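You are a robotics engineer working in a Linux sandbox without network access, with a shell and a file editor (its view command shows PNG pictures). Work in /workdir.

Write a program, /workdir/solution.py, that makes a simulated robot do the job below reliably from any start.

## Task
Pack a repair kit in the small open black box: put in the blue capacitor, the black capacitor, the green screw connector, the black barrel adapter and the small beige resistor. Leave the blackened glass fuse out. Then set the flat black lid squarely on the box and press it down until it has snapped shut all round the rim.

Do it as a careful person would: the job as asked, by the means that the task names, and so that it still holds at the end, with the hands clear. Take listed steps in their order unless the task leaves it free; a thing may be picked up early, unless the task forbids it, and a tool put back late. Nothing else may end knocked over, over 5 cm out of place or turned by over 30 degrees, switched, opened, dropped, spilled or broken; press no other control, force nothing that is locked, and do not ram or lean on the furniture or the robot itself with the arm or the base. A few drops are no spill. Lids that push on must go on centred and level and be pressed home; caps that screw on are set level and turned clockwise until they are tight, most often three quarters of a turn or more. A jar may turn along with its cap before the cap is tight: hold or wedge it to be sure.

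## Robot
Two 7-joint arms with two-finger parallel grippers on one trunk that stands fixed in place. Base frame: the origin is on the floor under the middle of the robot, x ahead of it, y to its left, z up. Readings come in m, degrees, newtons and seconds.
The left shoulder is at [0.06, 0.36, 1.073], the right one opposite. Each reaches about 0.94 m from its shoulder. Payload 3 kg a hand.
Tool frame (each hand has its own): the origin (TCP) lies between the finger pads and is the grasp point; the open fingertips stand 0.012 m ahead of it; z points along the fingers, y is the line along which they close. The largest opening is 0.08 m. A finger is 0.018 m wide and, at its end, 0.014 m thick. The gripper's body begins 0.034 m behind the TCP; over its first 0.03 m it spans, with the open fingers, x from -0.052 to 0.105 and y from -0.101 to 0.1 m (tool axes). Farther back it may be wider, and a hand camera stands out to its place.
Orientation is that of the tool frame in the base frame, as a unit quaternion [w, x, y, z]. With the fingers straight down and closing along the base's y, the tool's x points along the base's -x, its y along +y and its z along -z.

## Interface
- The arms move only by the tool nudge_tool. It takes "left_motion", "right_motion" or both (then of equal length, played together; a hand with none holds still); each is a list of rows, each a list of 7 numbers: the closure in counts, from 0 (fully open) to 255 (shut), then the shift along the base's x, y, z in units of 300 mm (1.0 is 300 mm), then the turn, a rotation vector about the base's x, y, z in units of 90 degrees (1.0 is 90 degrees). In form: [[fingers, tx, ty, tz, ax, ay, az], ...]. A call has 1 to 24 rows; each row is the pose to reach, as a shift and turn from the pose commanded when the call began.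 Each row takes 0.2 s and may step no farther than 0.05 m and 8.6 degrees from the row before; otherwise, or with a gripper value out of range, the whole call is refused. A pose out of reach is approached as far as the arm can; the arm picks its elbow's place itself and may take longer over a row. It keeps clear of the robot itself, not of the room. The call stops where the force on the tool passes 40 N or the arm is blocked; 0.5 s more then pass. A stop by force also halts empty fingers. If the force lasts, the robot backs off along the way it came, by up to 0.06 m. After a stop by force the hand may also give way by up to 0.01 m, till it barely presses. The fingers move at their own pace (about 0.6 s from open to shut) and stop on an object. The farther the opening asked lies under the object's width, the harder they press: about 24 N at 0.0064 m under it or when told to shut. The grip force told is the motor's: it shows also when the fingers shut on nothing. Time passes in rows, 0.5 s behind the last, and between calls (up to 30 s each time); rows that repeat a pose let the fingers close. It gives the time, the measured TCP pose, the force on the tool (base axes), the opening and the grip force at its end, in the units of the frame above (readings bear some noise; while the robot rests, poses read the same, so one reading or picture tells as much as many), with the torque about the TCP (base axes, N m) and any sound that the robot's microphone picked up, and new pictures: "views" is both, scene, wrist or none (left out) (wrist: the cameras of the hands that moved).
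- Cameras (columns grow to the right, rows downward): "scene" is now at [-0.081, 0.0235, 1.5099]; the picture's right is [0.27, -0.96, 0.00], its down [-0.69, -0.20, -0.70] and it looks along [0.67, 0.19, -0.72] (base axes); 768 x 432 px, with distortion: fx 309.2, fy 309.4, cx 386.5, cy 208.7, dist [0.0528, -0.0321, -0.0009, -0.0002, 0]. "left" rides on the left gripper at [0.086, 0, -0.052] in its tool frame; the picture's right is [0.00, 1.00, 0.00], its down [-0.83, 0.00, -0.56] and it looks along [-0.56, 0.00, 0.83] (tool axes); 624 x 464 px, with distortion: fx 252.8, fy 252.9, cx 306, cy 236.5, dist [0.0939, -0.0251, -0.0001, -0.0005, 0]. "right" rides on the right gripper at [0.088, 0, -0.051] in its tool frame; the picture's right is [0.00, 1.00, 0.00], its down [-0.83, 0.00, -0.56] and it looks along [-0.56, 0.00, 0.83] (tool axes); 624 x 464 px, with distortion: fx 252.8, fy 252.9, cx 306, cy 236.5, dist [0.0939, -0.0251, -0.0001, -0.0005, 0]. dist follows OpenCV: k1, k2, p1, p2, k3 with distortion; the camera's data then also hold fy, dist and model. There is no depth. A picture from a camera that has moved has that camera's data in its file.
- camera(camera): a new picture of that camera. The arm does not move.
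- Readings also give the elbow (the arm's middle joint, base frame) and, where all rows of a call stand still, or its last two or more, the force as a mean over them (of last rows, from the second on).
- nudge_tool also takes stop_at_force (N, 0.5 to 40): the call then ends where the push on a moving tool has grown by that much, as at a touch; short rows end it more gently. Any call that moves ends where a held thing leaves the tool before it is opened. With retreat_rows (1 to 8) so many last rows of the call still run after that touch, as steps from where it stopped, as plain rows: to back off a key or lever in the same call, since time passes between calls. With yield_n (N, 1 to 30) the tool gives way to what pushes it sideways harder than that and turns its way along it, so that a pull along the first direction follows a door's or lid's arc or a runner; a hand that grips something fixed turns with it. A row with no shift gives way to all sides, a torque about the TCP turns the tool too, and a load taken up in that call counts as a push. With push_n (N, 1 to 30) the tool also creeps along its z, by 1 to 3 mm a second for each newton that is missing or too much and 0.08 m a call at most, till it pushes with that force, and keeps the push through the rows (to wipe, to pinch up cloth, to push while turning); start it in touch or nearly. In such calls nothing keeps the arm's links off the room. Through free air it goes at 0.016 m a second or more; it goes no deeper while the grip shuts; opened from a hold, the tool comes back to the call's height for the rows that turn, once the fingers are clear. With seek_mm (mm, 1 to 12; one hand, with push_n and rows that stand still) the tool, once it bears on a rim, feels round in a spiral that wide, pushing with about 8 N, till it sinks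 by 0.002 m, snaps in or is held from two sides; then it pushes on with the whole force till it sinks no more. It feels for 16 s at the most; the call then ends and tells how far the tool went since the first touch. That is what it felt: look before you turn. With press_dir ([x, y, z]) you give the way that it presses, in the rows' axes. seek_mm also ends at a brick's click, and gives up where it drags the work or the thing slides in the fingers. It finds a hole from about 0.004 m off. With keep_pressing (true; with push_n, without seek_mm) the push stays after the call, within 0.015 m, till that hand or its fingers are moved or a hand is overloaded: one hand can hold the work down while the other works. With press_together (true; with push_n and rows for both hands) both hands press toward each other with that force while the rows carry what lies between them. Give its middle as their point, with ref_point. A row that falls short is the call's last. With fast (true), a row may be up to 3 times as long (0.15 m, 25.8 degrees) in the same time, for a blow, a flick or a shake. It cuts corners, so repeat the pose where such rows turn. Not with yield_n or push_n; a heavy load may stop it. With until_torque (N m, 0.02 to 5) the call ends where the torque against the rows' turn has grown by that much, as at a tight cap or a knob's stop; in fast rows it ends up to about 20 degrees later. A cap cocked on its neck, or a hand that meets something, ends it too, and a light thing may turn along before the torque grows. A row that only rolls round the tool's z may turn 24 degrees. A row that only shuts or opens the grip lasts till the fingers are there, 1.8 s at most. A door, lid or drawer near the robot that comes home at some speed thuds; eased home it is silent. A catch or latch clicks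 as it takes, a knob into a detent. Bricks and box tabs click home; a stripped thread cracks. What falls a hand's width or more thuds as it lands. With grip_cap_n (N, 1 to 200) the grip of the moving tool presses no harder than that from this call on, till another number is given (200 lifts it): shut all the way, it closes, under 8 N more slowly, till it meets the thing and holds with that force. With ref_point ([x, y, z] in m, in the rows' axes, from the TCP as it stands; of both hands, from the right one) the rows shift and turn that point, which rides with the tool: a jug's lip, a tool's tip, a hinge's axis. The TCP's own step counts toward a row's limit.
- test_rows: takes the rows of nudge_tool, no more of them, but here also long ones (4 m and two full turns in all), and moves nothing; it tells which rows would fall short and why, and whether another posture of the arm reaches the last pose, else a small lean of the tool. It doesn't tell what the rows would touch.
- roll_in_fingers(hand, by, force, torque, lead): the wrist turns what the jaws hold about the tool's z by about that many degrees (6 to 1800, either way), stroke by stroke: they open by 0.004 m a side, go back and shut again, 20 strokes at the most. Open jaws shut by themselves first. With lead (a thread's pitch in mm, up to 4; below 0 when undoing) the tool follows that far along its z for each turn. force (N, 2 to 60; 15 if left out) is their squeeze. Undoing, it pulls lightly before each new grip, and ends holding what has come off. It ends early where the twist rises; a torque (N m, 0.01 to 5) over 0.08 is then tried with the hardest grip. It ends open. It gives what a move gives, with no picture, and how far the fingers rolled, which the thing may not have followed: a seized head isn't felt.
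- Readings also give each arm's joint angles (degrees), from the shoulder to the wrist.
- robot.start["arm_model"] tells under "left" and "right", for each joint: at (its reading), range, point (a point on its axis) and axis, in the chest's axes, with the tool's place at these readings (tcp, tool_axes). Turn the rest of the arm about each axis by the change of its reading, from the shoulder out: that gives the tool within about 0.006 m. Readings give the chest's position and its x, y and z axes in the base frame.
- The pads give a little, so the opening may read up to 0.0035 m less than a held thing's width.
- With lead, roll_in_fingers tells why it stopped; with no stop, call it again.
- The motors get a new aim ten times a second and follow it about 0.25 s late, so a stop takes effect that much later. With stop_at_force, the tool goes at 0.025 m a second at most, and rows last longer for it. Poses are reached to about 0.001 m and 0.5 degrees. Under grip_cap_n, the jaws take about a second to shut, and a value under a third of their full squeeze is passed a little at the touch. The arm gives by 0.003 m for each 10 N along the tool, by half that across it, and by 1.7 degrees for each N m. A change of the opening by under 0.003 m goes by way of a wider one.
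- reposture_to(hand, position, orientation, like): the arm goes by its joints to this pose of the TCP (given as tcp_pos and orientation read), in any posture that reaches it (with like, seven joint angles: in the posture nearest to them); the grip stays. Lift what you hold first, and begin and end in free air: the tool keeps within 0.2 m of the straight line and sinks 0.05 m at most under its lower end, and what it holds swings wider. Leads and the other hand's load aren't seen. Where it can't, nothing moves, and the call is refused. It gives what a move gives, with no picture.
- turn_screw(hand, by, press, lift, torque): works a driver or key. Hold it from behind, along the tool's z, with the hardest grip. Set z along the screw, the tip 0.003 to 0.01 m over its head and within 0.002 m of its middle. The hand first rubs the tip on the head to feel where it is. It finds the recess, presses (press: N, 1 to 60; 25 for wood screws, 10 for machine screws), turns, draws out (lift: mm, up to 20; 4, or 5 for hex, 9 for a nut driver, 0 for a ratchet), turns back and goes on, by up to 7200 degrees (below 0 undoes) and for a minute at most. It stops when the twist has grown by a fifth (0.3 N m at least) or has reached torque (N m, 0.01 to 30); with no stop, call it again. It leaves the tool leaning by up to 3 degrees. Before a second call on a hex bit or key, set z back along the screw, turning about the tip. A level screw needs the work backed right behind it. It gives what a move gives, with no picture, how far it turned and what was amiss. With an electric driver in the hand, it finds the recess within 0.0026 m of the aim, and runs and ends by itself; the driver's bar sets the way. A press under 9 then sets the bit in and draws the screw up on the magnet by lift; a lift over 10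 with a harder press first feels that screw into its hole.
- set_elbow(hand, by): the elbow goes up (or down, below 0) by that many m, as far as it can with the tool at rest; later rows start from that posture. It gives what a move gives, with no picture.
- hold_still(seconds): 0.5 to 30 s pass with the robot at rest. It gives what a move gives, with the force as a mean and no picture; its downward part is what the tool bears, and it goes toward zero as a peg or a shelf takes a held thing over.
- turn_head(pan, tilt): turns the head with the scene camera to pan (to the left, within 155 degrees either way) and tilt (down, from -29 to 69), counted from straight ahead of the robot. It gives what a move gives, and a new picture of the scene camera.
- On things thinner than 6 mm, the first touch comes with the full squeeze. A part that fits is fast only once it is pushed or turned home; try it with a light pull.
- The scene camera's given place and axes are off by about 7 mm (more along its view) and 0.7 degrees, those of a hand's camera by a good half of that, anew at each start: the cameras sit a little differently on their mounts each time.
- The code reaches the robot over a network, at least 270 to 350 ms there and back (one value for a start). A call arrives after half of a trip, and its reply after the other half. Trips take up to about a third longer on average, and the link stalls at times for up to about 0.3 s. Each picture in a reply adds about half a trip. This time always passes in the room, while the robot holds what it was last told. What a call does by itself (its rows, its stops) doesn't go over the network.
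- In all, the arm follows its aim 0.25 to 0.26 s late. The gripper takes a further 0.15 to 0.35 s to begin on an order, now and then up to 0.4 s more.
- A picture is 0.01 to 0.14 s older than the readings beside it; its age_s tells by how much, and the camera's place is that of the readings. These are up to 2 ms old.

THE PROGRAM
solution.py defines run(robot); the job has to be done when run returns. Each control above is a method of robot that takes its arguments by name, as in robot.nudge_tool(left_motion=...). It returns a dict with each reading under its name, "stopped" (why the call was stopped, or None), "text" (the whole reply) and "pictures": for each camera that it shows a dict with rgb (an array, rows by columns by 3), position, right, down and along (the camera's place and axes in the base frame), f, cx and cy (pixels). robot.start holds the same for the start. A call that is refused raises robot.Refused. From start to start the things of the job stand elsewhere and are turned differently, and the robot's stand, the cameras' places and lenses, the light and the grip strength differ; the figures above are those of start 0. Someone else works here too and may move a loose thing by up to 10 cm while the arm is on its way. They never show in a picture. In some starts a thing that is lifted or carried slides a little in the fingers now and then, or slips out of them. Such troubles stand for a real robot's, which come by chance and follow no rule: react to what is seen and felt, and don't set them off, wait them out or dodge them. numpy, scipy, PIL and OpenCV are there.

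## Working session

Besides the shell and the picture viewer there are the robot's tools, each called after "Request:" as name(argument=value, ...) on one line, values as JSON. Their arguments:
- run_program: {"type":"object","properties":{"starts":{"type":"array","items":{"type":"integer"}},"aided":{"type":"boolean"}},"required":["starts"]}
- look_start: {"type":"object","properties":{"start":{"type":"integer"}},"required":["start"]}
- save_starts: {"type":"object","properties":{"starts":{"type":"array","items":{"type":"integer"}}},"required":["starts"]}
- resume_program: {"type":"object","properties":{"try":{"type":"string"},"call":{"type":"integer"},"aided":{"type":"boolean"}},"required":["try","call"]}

Start 0 reads:
clock: 0.0
left_tcp_pos: [0.4994, 0.2286, 1.0497]
left_orientation: [0.0, 0.0, 1.0, 0.0]
left_ft_force: [-0.8, 0.7, -0.4]
left_ft_torque: [0.02, -0.01, 0.03]
left_gripper_width: 0.08
left_grip_force: 0.1
left_joint angles: [8.6, -13.9, 7.8, 137.2, 2.2, 56.6, 14.9]
left_elbow: [0.0613, 0.3475, 1.4005]
right_tcp_pos: [0.5002, -0.2107, 0.9943]
right_orientation: [0.0, 0.0, 1.0, 0.0]
right_ft_force: [0.4, -0.1, -0.4]
right_ft_torque: [0.0, 0.0, -0.01]
right_gripper_width: 0.0802
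right_grip_force: 0.0
right_joint angles: [13.4, -8.3, 5.3, 140.3, 1.0, 47.9, 17.9]
right_elbow: [0.0942, -0.3451, 1.3971]
chest position: [-0.0, 0.0001, 1.0731]
chest axes: [[1.0, 0.0, 0.0], [0.0, 1.0, 0.0], [0.0, 0.0, 1.0]]
head pan, tilt: [15.8, 45.9]
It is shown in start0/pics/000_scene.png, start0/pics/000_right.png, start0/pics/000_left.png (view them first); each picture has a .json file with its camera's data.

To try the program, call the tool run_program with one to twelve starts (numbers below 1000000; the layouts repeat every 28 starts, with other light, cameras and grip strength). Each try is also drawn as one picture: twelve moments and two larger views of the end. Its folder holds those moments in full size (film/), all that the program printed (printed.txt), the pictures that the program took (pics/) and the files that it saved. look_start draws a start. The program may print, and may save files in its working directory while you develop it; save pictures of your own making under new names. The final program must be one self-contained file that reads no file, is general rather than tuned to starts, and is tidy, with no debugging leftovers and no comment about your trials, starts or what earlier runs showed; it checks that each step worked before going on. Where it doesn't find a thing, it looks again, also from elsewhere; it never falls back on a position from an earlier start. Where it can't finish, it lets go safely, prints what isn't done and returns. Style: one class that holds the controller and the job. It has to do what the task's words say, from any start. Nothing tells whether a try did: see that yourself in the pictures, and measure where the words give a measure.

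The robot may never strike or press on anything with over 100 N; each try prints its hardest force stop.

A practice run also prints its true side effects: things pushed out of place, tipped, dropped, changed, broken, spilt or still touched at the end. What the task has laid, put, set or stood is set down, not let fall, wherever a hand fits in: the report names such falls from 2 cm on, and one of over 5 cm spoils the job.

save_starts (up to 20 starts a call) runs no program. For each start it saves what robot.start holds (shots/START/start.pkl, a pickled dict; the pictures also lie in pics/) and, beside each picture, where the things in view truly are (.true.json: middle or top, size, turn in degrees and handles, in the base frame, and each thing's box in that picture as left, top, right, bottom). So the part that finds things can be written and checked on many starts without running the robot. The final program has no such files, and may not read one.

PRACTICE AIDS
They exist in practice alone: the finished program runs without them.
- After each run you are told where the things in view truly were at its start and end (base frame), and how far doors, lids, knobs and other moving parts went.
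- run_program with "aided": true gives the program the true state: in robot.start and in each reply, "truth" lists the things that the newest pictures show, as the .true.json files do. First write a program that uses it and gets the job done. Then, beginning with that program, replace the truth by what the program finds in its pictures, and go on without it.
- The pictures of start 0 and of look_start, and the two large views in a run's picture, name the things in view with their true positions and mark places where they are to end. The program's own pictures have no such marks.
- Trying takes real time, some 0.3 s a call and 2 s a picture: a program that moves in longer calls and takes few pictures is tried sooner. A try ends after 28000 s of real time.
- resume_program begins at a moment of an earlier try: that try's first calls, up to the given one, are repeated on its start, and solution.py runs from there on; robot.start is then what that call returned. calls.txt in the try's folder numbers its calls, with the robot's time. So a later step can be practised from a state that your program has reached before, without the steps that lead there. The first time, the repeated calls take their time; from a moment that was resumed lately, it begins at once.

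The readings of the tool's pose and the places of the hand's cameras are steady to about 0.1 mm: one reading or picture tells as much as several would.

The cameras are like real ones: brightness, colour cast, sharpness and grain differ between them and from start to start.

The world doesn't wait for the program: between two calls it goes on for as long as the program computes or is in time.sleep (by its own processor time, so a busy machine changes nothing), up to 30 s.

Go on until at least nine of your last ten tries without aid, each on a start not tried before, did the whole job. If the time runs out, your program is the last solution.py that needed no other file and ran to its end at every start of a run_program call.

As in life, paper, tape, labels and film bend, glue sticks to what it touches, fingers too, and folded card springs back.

```bash
cd /workdir; ls -laR . | head -50; cat start0/pics/*.json; nproc; free -g; python3 -c "import cv2, scipy, numpy; print(cv2.__version__, scipy.__version__, numpy.__version__)"; pip list 2>/dev/null
```

```text
.:
total 16
drwxr-xr-x  4 agent agent 4096 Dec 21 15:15 .
drwxr-xr-x 22 root  root  4096 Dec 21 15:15 ..
drwxr-xr-x  2 agent agent 4096 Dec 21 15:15 pics
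drwxr-xr-x  3 agent agent 4096 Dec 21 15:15 start0

./pics:
total 8
drwxr-xr-x 2 agent agent 4096 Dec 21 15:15 .
drwxr-xr-x 4 agent agent 4096 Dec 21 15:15 ..

./start0:
total 12
drwxr-xr-x 3 agent agent 4096 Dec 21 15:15 .
drwxr-xr-x 4 agent agent 4096 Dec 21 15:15 ..
drwxr-xr-x 2 agent agent 4096 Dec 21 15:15 pics

./start0/pics:
total 1068
drwxr-xr-x 2 agent agent   4096 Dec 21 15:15 .
drwxr-xr-x 3 agent agent   4096 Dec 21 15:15 ..
-rw-r--r-- 1 agent agent    275 Jan  1  1970 000_left.json
-rw-r--r-- 1 agent agent 326651 Jan  1  1970 000_left.png
-rw-r--r-- 1 agent agent    275 Jan  1  1970 000_right.json
-rw-r--r-- 1 agent agent 324870 Jan  1  1970 000_right.png
-rw-r--r-- 1 agent agent    278 Jan  1  1970 000_scene.json
-rw-r--r-- 1 agent agent 417730 Jan  1  1970 000_scene.png
{"position": [0.4139, 0.2292, 1.1018], "right": [-0.0004, 1.0, 0.0003], "down": [0.8273, 0.0001, 0.5617], "along": [0.5617, 0.0005, -0.8273], "f": 252.8, "cx": 306.0, "cy": 236.5, "fy": 252.9, "dist": [0.0939, -0.0251, -0.0001, -0.0005, 0], "model": "radial", "age_s": 0.033}{"position": [0.4127, -0.2115, 1.0452], "right": [-0.0008, 1.0, 0.0003], "down": [0.8273, 0.0005, 0.5618], "along": [0.5618, 0.0007, -0.8273], "f": 252.8, "cx": 306.0, "cy": 236.5, "fy": 252.9, "dist": [0.0939, -0.0251, -0.0001, -0.0005, 0], "model": "radial", "age_s": 0.05}{"position": [-0.081, 0.0235, 1.5099], "right": [0.2718, -0.9623, 0.0], "down": [-0.6911, -0.1952, -0.6959], "along": [0.6697, 0.1892, -0.7182], "f": 309.2, "cx": 386.5, "cy": 208.7, "fy": 309.4, "dist": [0.0528, -0.0321, -0.0009, -0.0002, 0], "model": "radial", "age_s": 0.045}2
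               total        used        free      shared  buff/cache   available
Mem:               3           0           3           0           0           3
Swap:              0           0           0
4.12.0 1.16.1 2.3.5
```

View /workdir/start0/pics/000_scene.png

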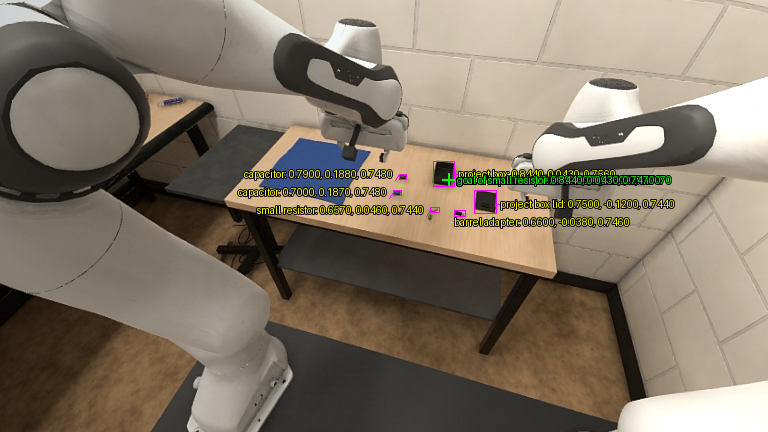

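View /workdir/start0/pics/000_right.png

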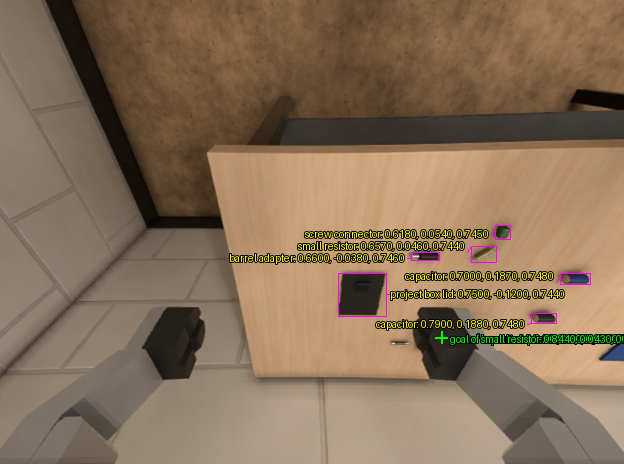

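View /workdir/start0/pics/000_left.png

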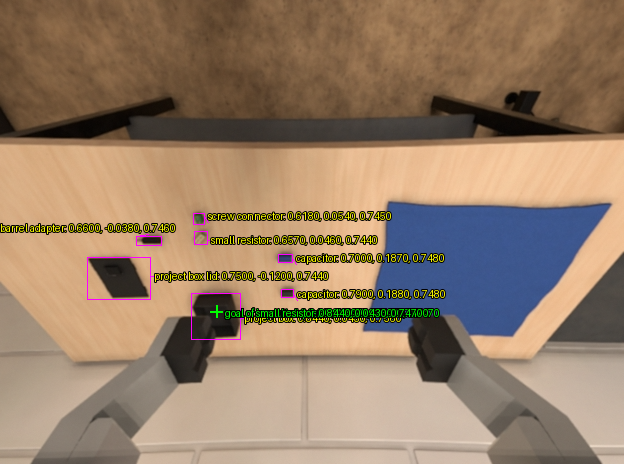

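Request:
save_starts(starts=[0,1,2,3,4,5,6,7,8,9,10,11,12,13,14,15,16,17,18,19])

```text
shots/0: start.pkl, pics/000_scene.true.json, pics/000_right.true.json, pics/000_left.true.json
shots/1: start.pkl, pics/000_scene.true.json, pics/000_right.true.json, pics/000_left.true.json
shots/2: start.pkl, pics/000_scene.true.json, pics/000_right.true.json, pics/000_left.true.json
shots/3: start.pkl, pics/000_scene.true.json, pics/000_right.true.json, pics/000_left.true.json
shots/4: start.pkl, pics/000_scene.true.json, pics/000_right.true.json, pics/000_left.true.json
shots/5: start.pkl, pics/000_scene.true.json, pics/000_right.true.json, pics/000_left.true.json
shots/6: start.pkl, pics/000_scene.true.json, pics/000_right.true.json, pics/000_left.true.json
shots/7: start.pkl, pics/000_scene.true.json, pics/000_right.true.json, pics/000_left.true.json
shots/8: start.pkl, pics/000_scene.true.json, pics/000_right.true.json, pics/000_left.true.json
shots/9: start.pkl, pics/000_scene.true.json, pics/000_right.true.json, pics/000_left.true.json
shots/10: start.pkl, pics/000_scene.true.json, pics/000_right.true.json, pics/000_left.true.json
shots/11: start.pkl, pics/000_scene.true.json, pics/000_right.true.json, pics/000_left.true.json
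shots/12: start.pkl, pics/000_scene.true.json, pics/000_right.true.json, pics/000_left.true.json
shots/13: start.pkl, pics/000_scene.true.json, pics/000_right.true.json, pics/000_left.true.json
shots/14: start.pkl, pics/000_scene.true.json, pics/000_right.true.json, pics/000_left.true.json
shots/15: start.pkl, pics/000_scene.true.json, pics/000_right.true.json, pics/000_left.true.json
shots/16: start.pkl, pics/000_scene.true.json, pics/000_right.true.json, pics/000_left.true.json
shots/17: start.pkl, pics/000_scene.true.json, pics/000_right.true.json, pics/000_left.true.json
shots/18: start.pkl, pics/000_scene.true.json, pics/000_right.true.json, pics/000_left.true.json
shots/19: start.pkl, pics/000_scene.true.json, pics/000_right.true.json, pics/000_left.true.json
```

```bash
cd /workdir; ls -R shots/0 pics | head -30; cat shots/0/pics/*.true.json; python3 -c "
import pickle
s=pickle.load(open('shots/0/start.pkl','rb'))
for k,v in s.items():
    if k=='pictures':
        for c,p in v.items(): print(c,{a:(b if a!='rgb' else b.shape) for a,b in p.items()})
    else: print(k,repr(v))
"
```

```text
pics:

shots/0:
pics
start.pkl

shots/0/pics:
000_left.json
000_left.png
000_left.true.json
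000_right.json
000_right.png
000_right.true.json
000_scene.json
000_scene.png
000_scene.true.json
{"time_s": 0.0, "things": [{"name": "capacitor", "centre": [0.7, 0.187, 0.748], "size": [0.016, 0.016, 0.025], "yaw": 0.0, "tilt": 90, "foot_top_z": [0.738, 0.758], "box": [278, 254, 292, 262]}, {"name": "project box", "centre": [0.844, 0.043, 0.756], "size": [0.1, 0.068, 0.033], "yaw": -178.0, "tilt": 0, "foot_top_z": [0.74, 0.773], "box": [191, 293, 240, 339]}, {"name": "capacitor", "centre": [0.79, 0.188, 0.748], "size": [0.016, 0.016, 0.025], "yaw": 0.0, "tilt": 90, "foot_top_z": [0.738, 0.758], "box": [281, 289, 293, 297]}, {"name": "screw connector", "centre": [0.618, 0.054, 0.745], "size": [0.016, 0.01, 0.011], "yaw": 4.0, "tilt": 0, "foot_top_z": [0.74, 0.751], "box": [193, 213, 204, 224]}, {"name": "barrel adapter", "centre": [0.66, -0.038, 0.746], "size": [0.013, 0.013, 0.036], "yaw": 0.0, "tilt": 90, "foot_top_z": [0.739, 0.754], "box": [136, 236, 161, 245]}, {"name": "small resistor", "centre": [0.657, 0.046, 0.744], "size": [0.034, 0.009, 0.009], "yaw": -44.0, "tilt": 0, "foot_top_z": [0.74, 0.749], "box": [194, 231, 207, 244]}, {"name": "project box lid", "centre": [0.75, -0.12, 0.744], "size": [0.1, 0.068, 0.009], "yaw": 0.0, "tilt": 0, "foot_top_z": [0.74, 0.749], "box": [87, 257, 150, 299]}]}{"time_s": 0.0, "things": [{"name": "capacitor", "centre": [0.7, 0.187, 0.748], "size": [0.016, 0.016, 0.025], "yaw": 0.0, "tilt": 90, "foot_top_z": [0.738, 0.758], "box": [560, 273, 590, 284]}, {"name": "project box", "centre": [0.844, 0.043, 0.756], "size": [0.1, 0.068, 0.033], "yaw": -178.0, "tilt": 0, "foot_top_z": [0.74, 0.773]}, {"name": "capacitor", "centre": [0.79, 0.188, 0.748], "size": [0.016, 0.016, 0.025], "yaw": 0.0, "tilt": 90, "foot_top_z": [0.738, 0.758],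 "box": [531, 313, 556, 323]}, {"name": "screw connector", "centre": [0.618, 0.054, 0.745], "size": [0.016, 0.01, 0.011], "yaw": 4.0, "tilt": 0, "foot_top_z": [0.74, 0.751], "box": [495, 225, 510, 239]}, {"name": "barrel adapter", "centre": [0.66, -0.038, 0.746], "size": [0.013, 0.013, 0.036], "yaw": 0.0, "tilt": 90, "foot_top_z": [0.739, 0.754], "box": [411, 252, 439, 260]}, {"name": "small resistor", "centre": [0.657, 0.046, 0.744], "size": [0.034, 0.009, 0.009], "yaw": -44.0, "tilt": 0, "foot_top_z": [0.74, 0.749], "box": [471, 246, 496, 262]}, {"name": "project box lid", "centre": [0.75, -0.12, 0.744], "size": [0.1, 0.068, 0.009], "yaw": 0.0, "tilt": 0, "foot_top_z": [0.74, 0.749], "box": [338, 273, 386, 316]}]}{"time_s": 0.0, "things": [{"name": "capacitor", "centre": [0.7, 0.187, 0.748], "size": [0.016, 0.016, 0.025], "yaw": 0.0, "tilt": 90, "foot_top_z": [0.738, 0.758], "box": [393, 190, 401, 195]}, {"name": "project box", "centre": [0.844, 0.043, 0.756], "size": [0.1, 0.068, 0.033], "yaw": -178.0, "tilt": 0, "foot_top_z": [0.74, 0.773], "box": [433, 161, 454, 186]}, {"name": "capacitor", "centre": [0.79, 0.188, 0.748], "size": [0.016, 0.016, 0.025], "yaw": 0.0, "tilt": 90, "foot_top_z": [0.738, 0.758], "box": [399, 174, 406, 179]}, {"name": "screw connector", "centre": [0.618, 0.054, 0.745], "size": [0.016, 0.01, 0.011], "yaw": 4.0, "tilt": 0, "foot_top_z": [0.74, 0.751]}, {"name": "barrel adapter", "centre": [0.66, -0.038, 0.746], "size": [0.013, 0.013, 0.036], "yaw": 0.0, "tilt": 90, "foot_top_z": [0.739, 0.754], "box": [454, 210, 465, 216]}, {"name": "small resistor", "centre": [0.657, 0.046, 0.744], "size": [0.034, 0.009, 0.009], "yaw": -44.0, "tilt": 0, "foot_top_z": [0.74, 0.749], "box": [430, 207, 439, 212]}, {"name": "project box lid", "centre": [0.75, -0.12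, 0.744], "size": [0.1, 0.068, 0.009], "yaw": 0.0, "tilt": 0, "foot_top_z": [0.74, 0.749], "box": [474, 190, 496, 213]}]}stopped None
text 'clock: 0.0\nleft_tcp_pos: [0.4994, 0.2286, 1.0497]\nleft_orientation: [0.0, 0.0, 1.0, 0.0]\nleft_ft_force: [-0.8, 0.7, -0.4]\nleft_ft_torque: [0.02, -0.01, 0.03]\nleft_gripper_width: 0.08\nleft_grip_force: 0.1\nleft_joint angles: [8.6, -13.9, 7.8, 137.2, 2.2, 56.6, 14.9]\nleft_elbow: [0.0613, 0.3475, 1.4005]\nright_tcp_pos: [0.5002, -0.2107, 0.9943]\nright_orientation: [0.0, 0.0, 1.0, 0.0]\nright_ft_force: [0.4, -0.1, -0.4]\nright_ft_torque: [0.0, 0.0, -0.01]\nright_gripper_width: 0.0802\nright_grip_force: 0.0\nright_joint angles: [13.4, -8.3, 5.3, 140.3, 1.0, 47.9, 17.9]\nright_elbow: [0.0942, -0.3451, 1.3971]\nchest position: [-0.0, 0.0001, 1.0731]\nchest axes: [[1.0, 0.0, 0.0], [0.0, 1.0, 0.0], [0.0, 0.0, 1.0]]\nhead pan, tilt: [15.8, 45.9]'
clock 0.0
left_tcp_pos [0.4994, 0.2286, 1.0497]
left_orientation [0.0, 0.0, 1.0, 0.0]
left_ft_force [-0.8, 0.7, -0.4]
left_ft_torque [0.02, -0.01, 0.03]
left_gripper_width 0.08
left_grip_force 0.1
left_joint angles [8.6, -13.9, 7.8, 137.2, 2.2, 56.6, 14.9]
left_elbow [0.0613, 0.3475, 1.4005]
right_tcp_pos [0.5002, -0.2107, 0.9943]
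right_orientation [0.0, 0.0, 1.0, 0.0]
right_ft_force [0.4, -0.1, -0.4]
right_ft_torque [0.0, 0.0, -0.01]
right_gripper_width 0.0802
right_grip_force 0.0
right_joint angles [13.4, -8.3, 5.3, 140.3, 1.0, 47.9, 17.9]
right_elbow [0.0942, -0.3451, 1.3971]
chest position [-0.0, 0.0001, 1.0731]
chest axes [[1.0, 0.0, 0.0], [0.0, 1.0, 0.0], [0.0, 0.0, 1.0]]
head pan, tilt [15.8, 45.9]
scene {'position': array([-0.081 ,  0.0235,  1.5099]), 'right': array([ 0.2718, -0.9623,  0.    ]), 'down': array([-0.6911, -0.1952, -0.6959]), 'along': array([ 0.6697,  0.1892, -0.7182]), 'f': 309.2, 'cx': 386.5, 'cy': 208.7, 'fy': 309.4, 'dist': array([ 0.0528, -0.0321, -0.0009, -0.0002,  0.    ]), 'model': 'radial', 'age_s': 0.045, 'rgb': (432, 768, 3)}
right {'position': array([ 0.4127, -0.2115,  1.0452]), 'right': array([-8.e-04,  1.e+00,  3.e-04]), 'down': array([8.273e-01, 5.000e-04, 5.618e-01]), 'along': array([ 5.618e-01,  7.000e-04, -8.273e-01]), 'f': 252.8, 'cx': 306.0, 'cy': 236.5, 'fy': 252.9, 'dist': array([ 0.0939, -0.0251, -0.0001, -0.0005,  0.    ]), 'model': 'radial', 'age_s': 0.05, 'rgb': (464, 624, 3)}
left {'position': array([0.4139, 0.2292, 1.1018]), 'right': array([-4.e-04,  1.e+00,  3.e-04]), 'down': array([8.273e-01, 1.000e-04, 5.617e-01]), 'along': array([ 5.617e-01,  5.000e-04, -8.273e-01]), 'f': 252.8, 'cx': 306.0, 'cy': 236.5, 'fy': 252.9, 'dist': array([ 0.0939, -0.0251, -0.0001, -0.0005,  0.    ]), 'model': 'radial', 'age_s': 0.033, 'rgb': (464, 624, 3)}
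arm_model {'left': {'at': [8.57, -13.91, 7.79, 137.23, 2.23, 56.59, 14.9], 'range': [[-164.0, 164.0], [-99.0, 99.0], [-164.0, 164.0], [6.0, 174.0], [-164.0, 164.0], [-33.0, 179.0], [-209.0, 119.0]], 'point': [[0.06, 0.36, 0.0], [0.06, 0.36, 0.0], [-0.0151, 0.3713, 0.3067], [0.0617, 0.3484, 0.3264], [0.4145, 0.2513, 0.1837], [0.4145, 0.2513, 0.1837], [0.4995, 0.2287, 0.0767]], 'axis': [[0.0, 0.0, -1.0], [0.1489, 0.9888, 0.0], [0.2378, -0.0358, -0.9707], [0.2776, 0.9601, 0.0326], [-0.8066, 0.2145, 0.5508], [0.2571, 0.9664, 0.0001], [0.0001, -0.0001, 1.0]], 'slides': [False, False, False, False, False, False, False], 'tcp': [0.4995, 0.2287, -0.0233], 'tool_axes': [[-1.0, -0.0001, 0.0001], [-0.0001, 1.0, 0.0001], [-0.0001, 0.0001, -1.0]]}, 'right': {'at': [13.35, -8.27, 5.32, 140.3, 1.03, 47.94, 17.92], 'range': [[-164.0, 164.0], [-99.0, 99.0], [-164.0, 164.0], [6.0, 174.0], [-164.0, 164.0], [-33.0, 179.0], [-209.0, 119.0]], 'point': [[0.06, -0.36, 0.0], [0.06, -0.36, 0.0], [0.0158, -0.3705, 0.3127], [0.0931, -0.3443, 0.3245], [0.4165, -0.2381, 0.1285], [0.4165, -0.2381, 0.1285], [0.5002, -0.211, 0.0215]], 'axis': [[0.0, 0.0, 1.0], [-0.231, 0.973, 0.0], [-0.14, -0.0332, 0.9896], [-0.3192, 0.9476, -0.0133], [0.7064, 0.2285, -0.6699], [-0.3077, 0.9515, 0.0001], [0.0001, 0.0001, -1.0]], 'slides': [False, False, False, False, False, False, False], 'tcp': [0.5002, -0.211, -0.0785], 'tool_axes': [[-1.0, 0.0, -0.0001], [0.0, 1.0, 0.0001], [0.0001, 0.0001, -1.0]]}}
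```

Request:
save_starts(starts=[20,21,22,23,24,25,26,27])

```text
shots/20: start.pkl, pics/000_scene.true.json, pics/000_right.true.json, pics/000_left.true.json
shots/21: start.pkl, pics/000_scene.true.json, pics/000_right.true.json, pics/000_left.true.json
shots/22: start.pkl, pics/000_scene.true.json, pics/000_right.true.json, pics/000_left.true.json
shots/23: start.pkl, pics/000_scene.true.json, pics/000_right.true.json, pics/000_left.true.json
shots/24: start.pkl, pics/000_scene.true.json, pics/000_right.true.json, pics/000_left.true.json
shots/25: start.pkl, pics/000_scene.true.json, pics/000_right.true.json, pics/000_left.true.json
shots/26: start.pkl, pics/000_scene.true.json, pics/000_right.true.json, pics/000_left.true.json
shots/27: start.pkl, pics/000_scene.true.json, pics/000_right.true.json, pics/000_left.true.json
```

```bash
cd /workdir; cat > dump.py <<'E'
import pickle,json,glob
for i in range(28):
    s=pickle.load(open(f'shots/{i}/start.pkl','rb'))
    th={}
    for f in glob.glob(f'shots/{i}/pics/*.true.json'):
        for t in json.load(open(f))['things']:
            th[(t['name'],tuple(t['centre']))]=t
    print(i,s['left_tcp_pos'],s['right_tcp_pos'],s['left_orientation'],s['chest position'],s['head pan, tilt'])
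    for k in sorted(th):
        t=th[k]; print('    ',t['name'],t['centre'],t['size'],t['yaw'],t['tilt'],t['foot_top_z'])
E
python3 dump.py
```

```text
0 [0.4994, 0.2286, 1.0497] [0.5002, -0.2107, 0.9943] [0.0, 0.0, 1.0, 0.0] [-0.0, 0.0001, 1.0731] [15.8, 45.9]
     barrel adapter [0.66, -0.038, 0.746] [0.013, 0.013, 0.036] 0.0 90 [0.739, 0.754]
     capacitor [0.7, 0.187, 0.748] [0.016, 0.016, 0.025] 0.0 90 [0.738, 0.758]
     capacitor [0.79, 0.188, 0.748] [0.016, 0.016, 0.025] 0.0 90 [0.738, 0.758]
     project box [0.844, 0.043, 0.756] [0.1, 0.068, 0.033] -178.0 0 [0.74, 0.773]
     project box lid [0.75, -0.12, 0.744] [0.1, 0.068, 0.009] 0.0 0 [0.74, 0.749]
     screw connector [0.618, 0.054, 0.745] [0.016, 0.01, 0.011] 4.0 0 [0.74, 0.751]
     small resistor [0.657, 0.046, 0.744] [0.034, 0.009, 0.009] -44.0 0 [0.74, 0.749]
1 [0.5913, 0.2497, 1.0316] [0.6284, -0.1961, 0.9872] [0.0, 0.0, 1.0, 0.0] [-0.0001, 0.0001, 1.073] [12.8, 38.6]
     barrel adapter [0.66, -0.088, 0.746] [0.013, 0.013, 0.036] 0.0 90 [0.739, 0.754]
     blackened fuse [0.88, -0.08, 0.743] [0.006, 0.006, 0.032] 0.0 90 [0.739, 0.747]
     capacitor [0.7, 0.137, 0.748] [0.016, 0.016, 0.025] 0.0 90 [0.738, 0.758]
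     capacitor [0.79, 0.138, 0.748] [0.016, 0.016, 0.025] 0.0 90 [0.738, 0.758]Traceback (most recent call last):
  File "/workdir/dump.py", line 10, in <module>
    t=th[k]; print('    ',t['name'],t['centre'],t['size'],t['yaw'],t['tilt'],t['foot_top_z'])
                                                ~^^^^^^^^
KeyError: 'size'
```

```bash
cd /workdir; mkdir -p tmp; cat > mont.py <<'E'
import pickle,cv2,numpy as np,sys
for cam,n in (('scene',0),('left',1)):
  for part in range(2):
    ims=[]
    for i in range(part*14,part*14+14):
        s=pickle.load(open(f'shots/{i}/start.pkl','rb'))
        im=s['pictures'][cam]['rgb'][:,:,::-1].copy()
        im=cv2.resize(im,(512,288) if cam=='scene' else (468,348),interpolation=cv2.INTER_AREA)
        cv2.putText(im,str(i),(5,25),0,0.8,(0,255,255),2)
        ims.append(im)
    ims+= [np.zeros_like(ims[0])]*2
    cv2.imwrite(f'tmp/m_{cam}{part}.png',np.vstack([np.hstack(ims[r*4:r*4+4]) for r in range(4)]))
E
python3 mont.py
```

```text
(no output)
```

```bash
cd /workdir; cat > dump.py <<'E'
import pickle,json,glob
for i in range(28):
    s=pickle.load(open(f'shots/{i}/start.pkl','rb'))
    th={}
    for f in glob.glob(f'shots/{i}/pics/*.true.json'):
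        for t in json.load(open(f))['things']:
            th[(t['name'],tuple(t.get('centre',())))]=t
    print(i,s['left_tcp_pos'],s['right_tcp_pos'],s['chest position'][2],s['head pan, tilt'])
    o=[]
    for k in sorted(th):
        t=th[k]
        if 'size' in t: o.append(f"{t['name'][-9:]} {t['centre']} {t['yaw']:.0f}"+(f" {t['size']}" if i<2 else ''))
        else: o.append(str(t))
    print('    '+' | '.join(o))
E
python3 dump.py
```

```text
0 [0.4994, 0.2286, 1.0497] [0.5002, -0.2107, 0.9943] 1.0731 [15.8, 45.9]
    l adapter [0.66, -0.038, 0.746] 0 [0.013, 0.013, 0.036] | capacitor [0.7, 0.187, 0.748] 0 [0.016, 0.016, 0.025] | capacitor [0.79, 0.188, 0.748] 0 [0.016, 0.016, 0.025] | oject box [0.844, 0.043, 0.756] -178 [0.1, 0.068, 0.033] | t box lid [0.75, -0.12, 0.744] 0 [0.1, 0.068, 0.009] | connector [0.618, 0.054, 0.745] 4 [0.016, 0.01, 0.011] |  resistor [0.657, 0.046, 0.744] -44 [0.034, 0.009, 0.009]
1 [0.5913, 0.2497, 1.0316] [0.6284, -0.1961, 0.9872] 1.073 [12.8, 38.6]
    l adapter [0.66, -0.088, 0.746] 0 [0.013, 0.013, 0.036] | ened fuse [0.88, -0.08, 0.743] 0 [0.006, 0.006, 0.032] | capacitor [0.7, 0.137, 0.748] 0 [0.016, 0.016, 0.025] | capacitor [0.79, 0.138, 0.748] 0 [0.016, 0.016, 0.025] | {'name': 'microfibre cloth', 'centre': [0.761, 0.471, 0.743], 'corners': [[0.923, 0.626, 0.744], [0.6, 0.628, 0.743], [0.591, 0.305, 0.743], [0.915, 0.303, 0.743]], 'top_z': 0.745, 'box': [334, 140, 620, 323]} | oject box [0.867, 0.095, 0.756] -82 [0.1, 0.068, 0.033] | t box lid [0.75, -0.17, 0.744] 0 [0.1, 0.068, 0.009] | connector [0.549, 0.25, 0.745] 162 [0.016, 0.01, 0.011] |  resistor [0.629, 0.113, 0.744] 150 [0.034, 0.009, 0.009]
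2 [0.6196, 0.2543, 1.0638] [0.5505, -0.1801, 1.0202] 1.073 [-6.0, 35.3]
    l adapter [0.66, -0.088, 0.746] 0 | ened fuse [0.88, -0.08, 0.743] 0 | capacitor [0.7, 0.137, 0.748] 0 | capacitor [0.79, 0.138, 0.748] 0 | {'name': 'microfibre cloth', 'centre': [0.761, 0.471, 0.743], 'corners': [[0.923, 0.626, 0.744], [0.6, 0.628, 0.743], [0.591, 0.305, 0.743], [0.915, 0.303, 0.743]], 'top_z': 0.745, 'box': [330, 107, 604, 296]} | oject box [0.756, -0.032, 0.756] 172 | t box lid [0.75, -0.17, 0.744] 0 | connector [0.72, 0.195, 0.745] 133 |  resistor [0.628, 0.082, 0.744] 98
3 [0.5165, 0.1949, 1.0021] [0.5307, -0.2113, 1.0096] 1.073 [0.6, 48.2]
    l adapter [0.66, -0.138, 0.746] 0 | ened fuse [0.88, -0.13, 0.743] 0 | capacitor [0.7, 0.087, 0.748] 0 | capacitor [0.79, 0.088, 0.748] 0 | {'name': 'microfibre cloth', 'centre': [0.761, 0.421, 0.743], 'corners': [[0.923, 0.576, 0.744], [0.6, 0.578, 0.743], [0.591, 0.255, 0.743], [0.915, 0.253, 0.743]], 'top_z': 0.745, 'box': [334, 202, 603, 355]} | oject box [0.617, 0.059, 0.756] -21 | t box lid [0.75, -0.22, 0.744] 0 | connector [0.689, 0.213, 0.745] 52 |  resistor [0.815, 0.169, 0.744] -100
4 [0.4843, 0.2514, 1.0119] [0.658, -0.2074, 1.0423] 1.073 [-14.5, 46.2]
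    l adapter [0.66, -0.038, 0.746] 0 | ened fuse [0.88, -0.03, 0.743] 0 | capacitor [0.7, 0.187, 0.748] 0 | capacitor [0.79, 0.188, 0.748] 0 | oject box [0.566, -0.04, 0.756] -175 | t box lid [0.75, -0.12, 0.744] 0 | connector [0.797, 0.234, 0.745] 89 |  resistor [0.645, 0.212, 0.744] 79
5 [0.454, 0.2965, 1.0434] [0.5729, -0.1091, 1.0783] 1.0728 [1.0, 42.6]
    l adapter [0.66, -0.038, 0.746] 0 | capacitor [0.7, 0.187, 0.748] 0 | capacitor [0.79, 0.188, 0.748] 0 | oject box [0.676, 0.267, 0.756] 170 | t box lid [0.75, -0.12, 0.744] 0 | connector [0.531, 0.088, 0.745] 79 |  resistor [0.866, 0.203, 0.744] 119
6 [0.5499, 0.247, 1.051] [0.5549, -0.198, 1.0906] 1.0734 [-4.4, 32.5]
    l adapter [0.71, -0.088, 0.746] 0 | capacitor [0.75, 0.137, 0.748] 0 | capacitor [0.84, 0.138, 0.748] 0 | oject box [0.614, -0.092, 0.756] -41 | t box lid [0.8, -0.17, 0.744] 0 | connector [0.823, -0.041, 0.745] 2 |  resistor [0.583, 0.295, 0.744] -39
7 [0.4655, 0.2262, 1.0514] [0.6152, -0.2672, 1.0128] 1.0731 [-0.6, 48.0]
    l adapter [0.66, -0.038, 0.746] 0 | ened fuse [0.88, -0.03, 0.743] 0 | capacitor [0.7, 0.187, 0.748] 0 | capacitor [0.79, 0.188, 0.748] 0 | oject box [0.804, 0.011, 0.756] -115 | t box lid [0.75, -0.12, 0.744] 0 | connector [0.706, -0.03, 0.745] -178 |  resistor [0.921, 0.259, 0.744] 166
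8 [0.4919, 0.2427, 1.0193] [0.6468, -0.2203, 1.0843] 1.073 [3.8, 35.7]
    l adapter [0.66, -0.088, 0.746] 0 | ened fuse [0.88, -0.08, 0.743] 0 | capacitor [0.7, 0.137, 0.748] 0 | capacitor [0.79, 0.138, 0.748] 0 | {'name': 'microfibre cloth', 'centre': [0.761, 0.471, 0.743], 'corners': [[0.923, 0.626, 0.744], [0.6, 0.628, 0.743], [0.591, 0.305, 0.743], [0.915, 0.303, 0.743]], 'top_z': 0.745, 'box': [333, 215, 584, 357]} | oject box [0.583, -0.014, 0.756] 111 | t box lid [0.75, -0.17, 0.744] 0 | connector [0.631, 0.119, 0.745] 49 |  resistor [0.741, 0.286, 0.744] 13
9 [0.5973, 0.3205, 1.0679] [0.5281, -0.1004, 1.0822] 1.0729 [14.7, 40.1]
    l adapter [0.66, -0.038, 0.746] 0 | capacitor [0.7, 0.187, 0.748] 0 | capacitor [0.79, 0.188, 0.748] 0 | {'name': 'microfibre cloth', 'centre': [0.761, 0.521, 0.743], 'corners': [[0.923, 0.676, 0.744], [0.6, 0.678, 0.743], [0.591, 0.355, 0.743], [0.915, 0.353, 0.743]], 'top_z': 0.745, 'box': [321, 125, 579, 303]} | oject box [0.749, 0.087, 0.756] -143 | t box lid [0.75, -0.12, 0.744] 0 | connector [0.709, 0.3, 0.745] 90 |  resistor [0.588, 0.08, 0.744] -39
10 [0.5804, 0.3811, 1.0741] [0.579, -0.1566, 1.0607] 1.073 [4.5, 36.3]
    l adapter [0.71, -0.088, 0.746] 0 | capacitor [0.75, 0.137, 0.748] 0 | capacitor [0.84, 0.138, 0.748] 0 | {'name': 'microfibre cloth', 'centre': [0.811, 0.471, 0.743], 'corners': [[0.973, 0.626, 0.744], [0.65, 0.628, 0.743], [0.641, 0.305, 0.743], [0.965, 0.303, 0.743]], 'top_z': 0.745, 'box': [259, 174, 467, 317]} | oject box [0.858, 0.035, 0.756] 107 | t box lid [0.8, -0.17, 0.744] 0 | connector [0.81, 0.245, 0.745] -39 |  resistor [0.69, 0.213, 0.744] -116
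11 [0.5309, 0.27, 1.0654] [0.5396, -0.1608, 1.0699] 1.0732 [15.1, 42.0]
    l adapter [0.66, -0.088, 0.746] 0 | capacitor [0.7, 0.137, 0.748] 0 | capacitor [0.79, 0.138, 0.748] 0 | {'name': 'microfibre cloth', 'centre': [0.761, 0.471, 0.743], 'corners': [[0.923, 0.626, 0.744], [0.6, 0.628, 0.743], [0.591, 0.305, 0.743], [0.915, 0.303, 0.743]], 'top_z': 0.745, 'box': [321, 175, 551, 325]} | oject box [0.801, 0.018, 0.756] -41 | t box lid [0.75, -0.17, 0.744] 0 | connector [0.53, 0.224, 0.745] -70 |  resistor [0.709, 0.19, 0.744] 48
12 [0.5308, 0.3123, 1.0688] [0.6166, -0.19, 1.0669] 1.0732 [-9.6, 33.9]
    l adapter [0.66, -0.138, 0.746] 0 | ened fuse [0.88, -0.13, 0.743] 0 | capacitor [0.7, 0.087, 0.748] 0 | capacitor [0.79, 0.088, 0.748] 0 | {'name': 'microfibre cloth', 'centre': [0.761, 0.421, 0.743], 'corners': [[0.923, 0.576, 0.744], [0.6, 0.578, 0.743], [0.591, 0.255, 0.743], [0.915, 0.253, 0.743]], 'top_z': 0.745, 'box': [268, 173, 485, 321]} | oject box [0.812, -0.025, 0.756] -172 | t box lid [0.75, -0.22, 0.744] 0 | connector [0.609, 0.222, 0.745] -39 |  resistor [0.778, 0.202, 0.744] -71
13 [0.6376, 0.287, 1.0073] [0.4992, -0.2361, 1.0533] 1.073 [7.4, 39.1]
    l adapter [0.66, -0.138, 0.746] 0 | capacitor [0.7, 0.087, 0.748] 0 | capacitor [0.79, 0.088, 0.748] 0 | {'name': 'microfibre cloth', 'centre': [0.761, 0.421, 0.743], 'corners': [[0.923, 0.576, 0.744], [0.6, 0.578, 0.743], [0.591, 0.255, 0.743], [0.915, 0.253, 0.743]], 'top_z': 0.745, 'box': [279, 93, 589, 312]} | oject box [0.749, 0.005, 0.756] -157 | t box lid [0.75, -0.22, 0.744] 0 | connector [0.872, 0.109, 0.745] 36 |  resistor [0.594, 0.217, 0.744] 57
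14 [0.5102, 0.2575, 0.9927] [0.6372, -0.249, 0.9889] 1.0729 [23.6, 38.3]
    l adapter [0.66, -0.088, 0.746] 0 | ened fuse [0.88, -0.08, 0.743] 0 | capacitor [0.7, 0.137, 0.748] 0 | capacitor [0.79, 0.138, 0.748] 0 | {'name': 'microfibre cloth', 'centre': [0.761, 0.471, 0.743], 'corners': [[0.923, 0.626, 0.744], [0.6, 0.628, 0.743], [0.591, 0.305, 0.743], [0.915, 0.303, 0.743]], 'top_z': 0.745, 'box': [328, 211, 593, 363]} | oject box [0.578, 0.028, 0.756] 108 | t box lid [0.75, -0.17, 0.744] 0 | connector [0.777, 0.025, 0.745] 0 |  resistor [0.537, 0.201, 0.744] 0
15 [0.5861, 0.378, 1.0542] [0.6417, -0.1528, 0.9899] 1.0728 [3.6, 39.5]
    l adapter [0.66, -0.088, 0.746] 0 | ened fuse [0.88, -0.08, 0.743] 0 | capacitor [0.7, 0.137, 0.748] 0 | capacitor [0.79, 0.138, 0.748] 0 | {'name': 'microfibre cloth', 'centre': [0.761, 0.471, 0.743], 'corners': [[0.923, 0.626, 0.744], [0.6, 0.628, 0.743], [0.591, 0.305, 0.743], [0.915, 0.303, 0.743]], 'top_z': 0.745, 'box': [253, 146, 489, 312]} | oject box [0.753, 0.057, 0.756] 95 | t box lid [0.75, -0.17, 0.744] 0 | connector [0.6, 0.264, 0.745] 119 |  resistor [0.541, 0.35, 0.744] -66
16 [0.4989, 0.2833, 1.0876] [0.6054, -0.2769, 1.0889] 1.0731 [-2.9, 53.4]
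    l adapter [0.66, -0.088, 0.746] 0 | capacitor [0.7, 0.137, 0.748] 0 | capacitor [0.79, 0.138, 0.748] 0 | oject box [0.745, -0.064, 0.756] -130 | t box lid [0.75, -0.17, 0.744] 0 | connector [0.593, 0.242, 0.745] -117 |  resistor [0.716, 0.248, 0.744] 135
17 [0.5717, 0.2118, 1.0713] [0.6508, -0.1931, 1.0441] 1.0731 [-15.7, 50.6]
    l adapter [0.71, -0.038, 0.746] 0 | ened fuse [0.93, -0.03, 0.743] 0 | capacitor [0.75, 0.187, 0.748] 0 | capacitor [0.84, 0.188, 0.748] 0 | oject box [0.603, -0.005, 0.756] 171 | t box lid [0.8, -0.12, 0.744] 0 | connector [0.658, -0.101, 0.745] 177 |  resistor [0.668, 0.186, 0.744] 163
18 [0.4891, 0.1808, 1.0273] [0.6337, -0.1729, 1.0026] 1.0731 [-18.2, 33.2]
    l adapter [0.66, -0.088, 0.746] 0 | ened fuse [0.88, -0.08, 0.743] 0 | capacitor [0.7, 0.137, 0.748] 0 | capacitor [0.79, 0.138, 0.748] 0 | oject box [0.769, 0.033, 0.756] -13 | t box lid [0.75, -0.17, 0.744] 0 | connector [0.695, -0.054, 0.745] -19 |  resistor [0.799, 0.234, 0.744] -166
19 [0.5942, 0.2608, 1.0843] [0.5115, -0.1309, 1.0242] 1.073 [2.6, 41.8]
    l adapter [0.66, -0.088, 0.746] 0 | capacitor [0.7, 0.137, 0.748] 0 | capacitor [0.79, 0.138, 0.748] 0 | {'name': 'microfibre cloth', 'centre': [0.761, 0.471, 0.743], 'corners': [[0.923, 0.626, 0.744], [0.6, 0.628, 0.743], [0.591, 0.305, 0.743], [0.915, 0.303, 0.743]], 'top_z': 0.745, 'box': [326, 126, 573, 297]} | oject box [0.702, 0.05, 0.756] -2 | t box lid [0.75, -0.17, 0.744] 0 | connector [0.83, 0.088, 0.745] 21 |  resistor [0.743, 0.29, 0.744] -172
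20 [0.5841, 0.2191, 1.09] [0.5166, -0.2024, 1.0881] 1.0731 [-17.5, 37.2]
    l adapter [0.71, -0.138, 0.746] 0 | capacitor [0.75, 0.087, 0.748] 0 | capacitor [0.84, 0.088, 0.748] 0 | oject box [0.617, 0.026, 0.756] -39 | t box lid [0.8, -0.22, 0.744] 0 | connector [0.704, -0.046, 0.745] 174 |  resistor [0.644, 0.218, 0.744] -8
21 [0.5685, 0.2798, 1.0286] [0.5483, -0.1447, 1.0415] 1.073 [15.1, 39.9]
    l adapter [0.66, -0.038, 0.746] 0 | capacitor [0.7, 0.187, 0.748] 0 | capacitor [0.79, 0.188, 0.748] 0 | {'name': 'microfibre cloth', 'centre': [0.761, 0.521, 0.743], 'corners': [[0.923, 0.676, 0.744], [0.6, 0.678, 0.743], [0.591, 0.355, 0.743], [0.915, 0.353, 0.743]], 'top_z': 0.745, 'box': [342, 157, 625, 330]} | oject box [0.758, 0.1, 0.756] -56 | t box lid [0.75, -0.12, 0.744] 0 | connector [0.755, -0.045, 0.745] -76 |  resistor [0.557, 0.304, 0.744] -131
22 [0.5623, 0.2213, 1.0606] [0.5191, -0.2248, 1.0676] 1.0731 [8.3, 46.2]
    l adapter [0.66, -0.088, 0.746] 0 | capacitor [0.7, 0.137, 0.748] 0 | capacitor [0.79, 0.138, 0.748] 0 | {'name': 'microfibre cloth', 'centre': [0.761, 0.471, 0.743], 'corners': [[0.923, 0.626, 0.744], [0.6, 0.628, 0.743], [0.591, 0.305, 0.743], [0.915, 0.303, 0.743]], 'top_z': 0.745, 'box': [341, 151, 599, 316]} | oject box [0.918, 0.072, 0.756] -22 | t box lid [0.75, -0.17, 0.744] 0 | connector [0.61, -0.073, 0.745] -88 |  resistor [0.823, 0.198, 0.744] -21
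23 [0.5152, 0.3552, 1.025] [0.6022, -0.115, 1.0374] 1.0731 [5.2, 32.9]
    l adapter [0.71, -0.038, 0.746] 0 | ened fuse [0.93, -0.03, 0.743] 0 | capacitor [0.75, 0.187, 0.748] 0 | capacitor [0.84, 0.188, 0.748] 0 | {'name': 'microfibre cloth', 'centre': [0.811, 0.521, 0.743], 'corners': [[0.973, 0.676, 0.744], [0.65, 0.678, 0.743], [0.641, 0.355, 0.743], [0.965, 0.353, 0.743]], 'top_z': 0.745, 'box': [304, 229, 518, 359]} | oject box [0.717, 0.043, 0.756] 179 | t box lid [0.8, -0.12, 0.744] 0 | connector [0.682, 0.301, 0.745] -105 |  resistor [0.768, 0.226, 0.744] 178
24 [0.5245, 0.3132, 1.0402] [0.6279, -0.1264, 1.0044] 1.0731 [21.8, 43.4]
    l adapter [0.71, -0.038, 0.746] 0 | ened fuse [0.93, -0.03, 0.743] 0 | capacitor [0.75, 0.187, 0.748] 0 | capacitor [0.84, 0.188, 0.748] 0 | oject box [0.615, -0.053, 0.756] -145 | t box lid [0.8, -0.12, 0.744] 0 | connector [0.594, 0.267, 0.745] -63 |  resistor [0.95, 0.249, 0.744] 130
25 [0.4654, 0.2366, 0.9898] [0.549, -0.1597, 1.0324] 1.0729 [-6.0, 43.0]
    l adapter [0.66, -0.138, 0.746] 0 | ened fuse [0.88, -0.13, 0.743] 0 | capacitor [0.7, 0.087, 0.748] 0 | capacitor [0.79, 0.088, 0.748] 0 | {'name': 'microfibre cloth', 'centre': [0.761, 0.421, 0.743], 'corners': [[0.923, 0.576, 0.744], [0.6, 0.578, 0.743], [0.591, 0.255, 0.743], [0.915, 0.253, 0.743]], 'top_z': 0.745, 'box': [313, 239, 557, 373]} | oject box [0.682, -0.001, 0.756] -47 | t box lid [0.75, -0.22, 0.744] 0 | connector [0.716, 0.165, 0.745] 59 |  resistor [0.918, 0.207, 0.744] 15
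26 [0.5478, 0.1939, 1.0847] [0.6505, -0.1993, 1.0559] 1.073 [-0.9, 54.8]
    l adapter [0.71, -0.138, 0.746] 0 | ened fuse [0.93, -0.13, 0.743] 0 | capacitor [0.75, 0.087, 0.748] 0 | capacitor [0.84, 0.088, 0.748] 0 | oject box [0.719, 0.176, 0.756] -150 | t box lid [0.8, -0.22, 0.744] 0 | connector [0.828, 0.04, 0.745] 30 |  resistor [0.761, 0.02, 0.744] -174
27 [0.4683, 0.3158, 1.0632] [0.6254, -0.2512, 1.0537] 1.073 [-9.7, 31.2]
    l adapter [0.66, -0.038, 0.746] 0 | capacitor [0.7, 0.187, 0.748] 0 | capacitor [0.79, 0.188, 0.748] 0 | oject box [0.876, 0.081, 0.756] 82 | t box lid [0.75, -0.12, 0.744] 0 | connector [0.825, -0.061, 0.745] 49 |  resistor [0.714, 0.327, 0.744] -25
```

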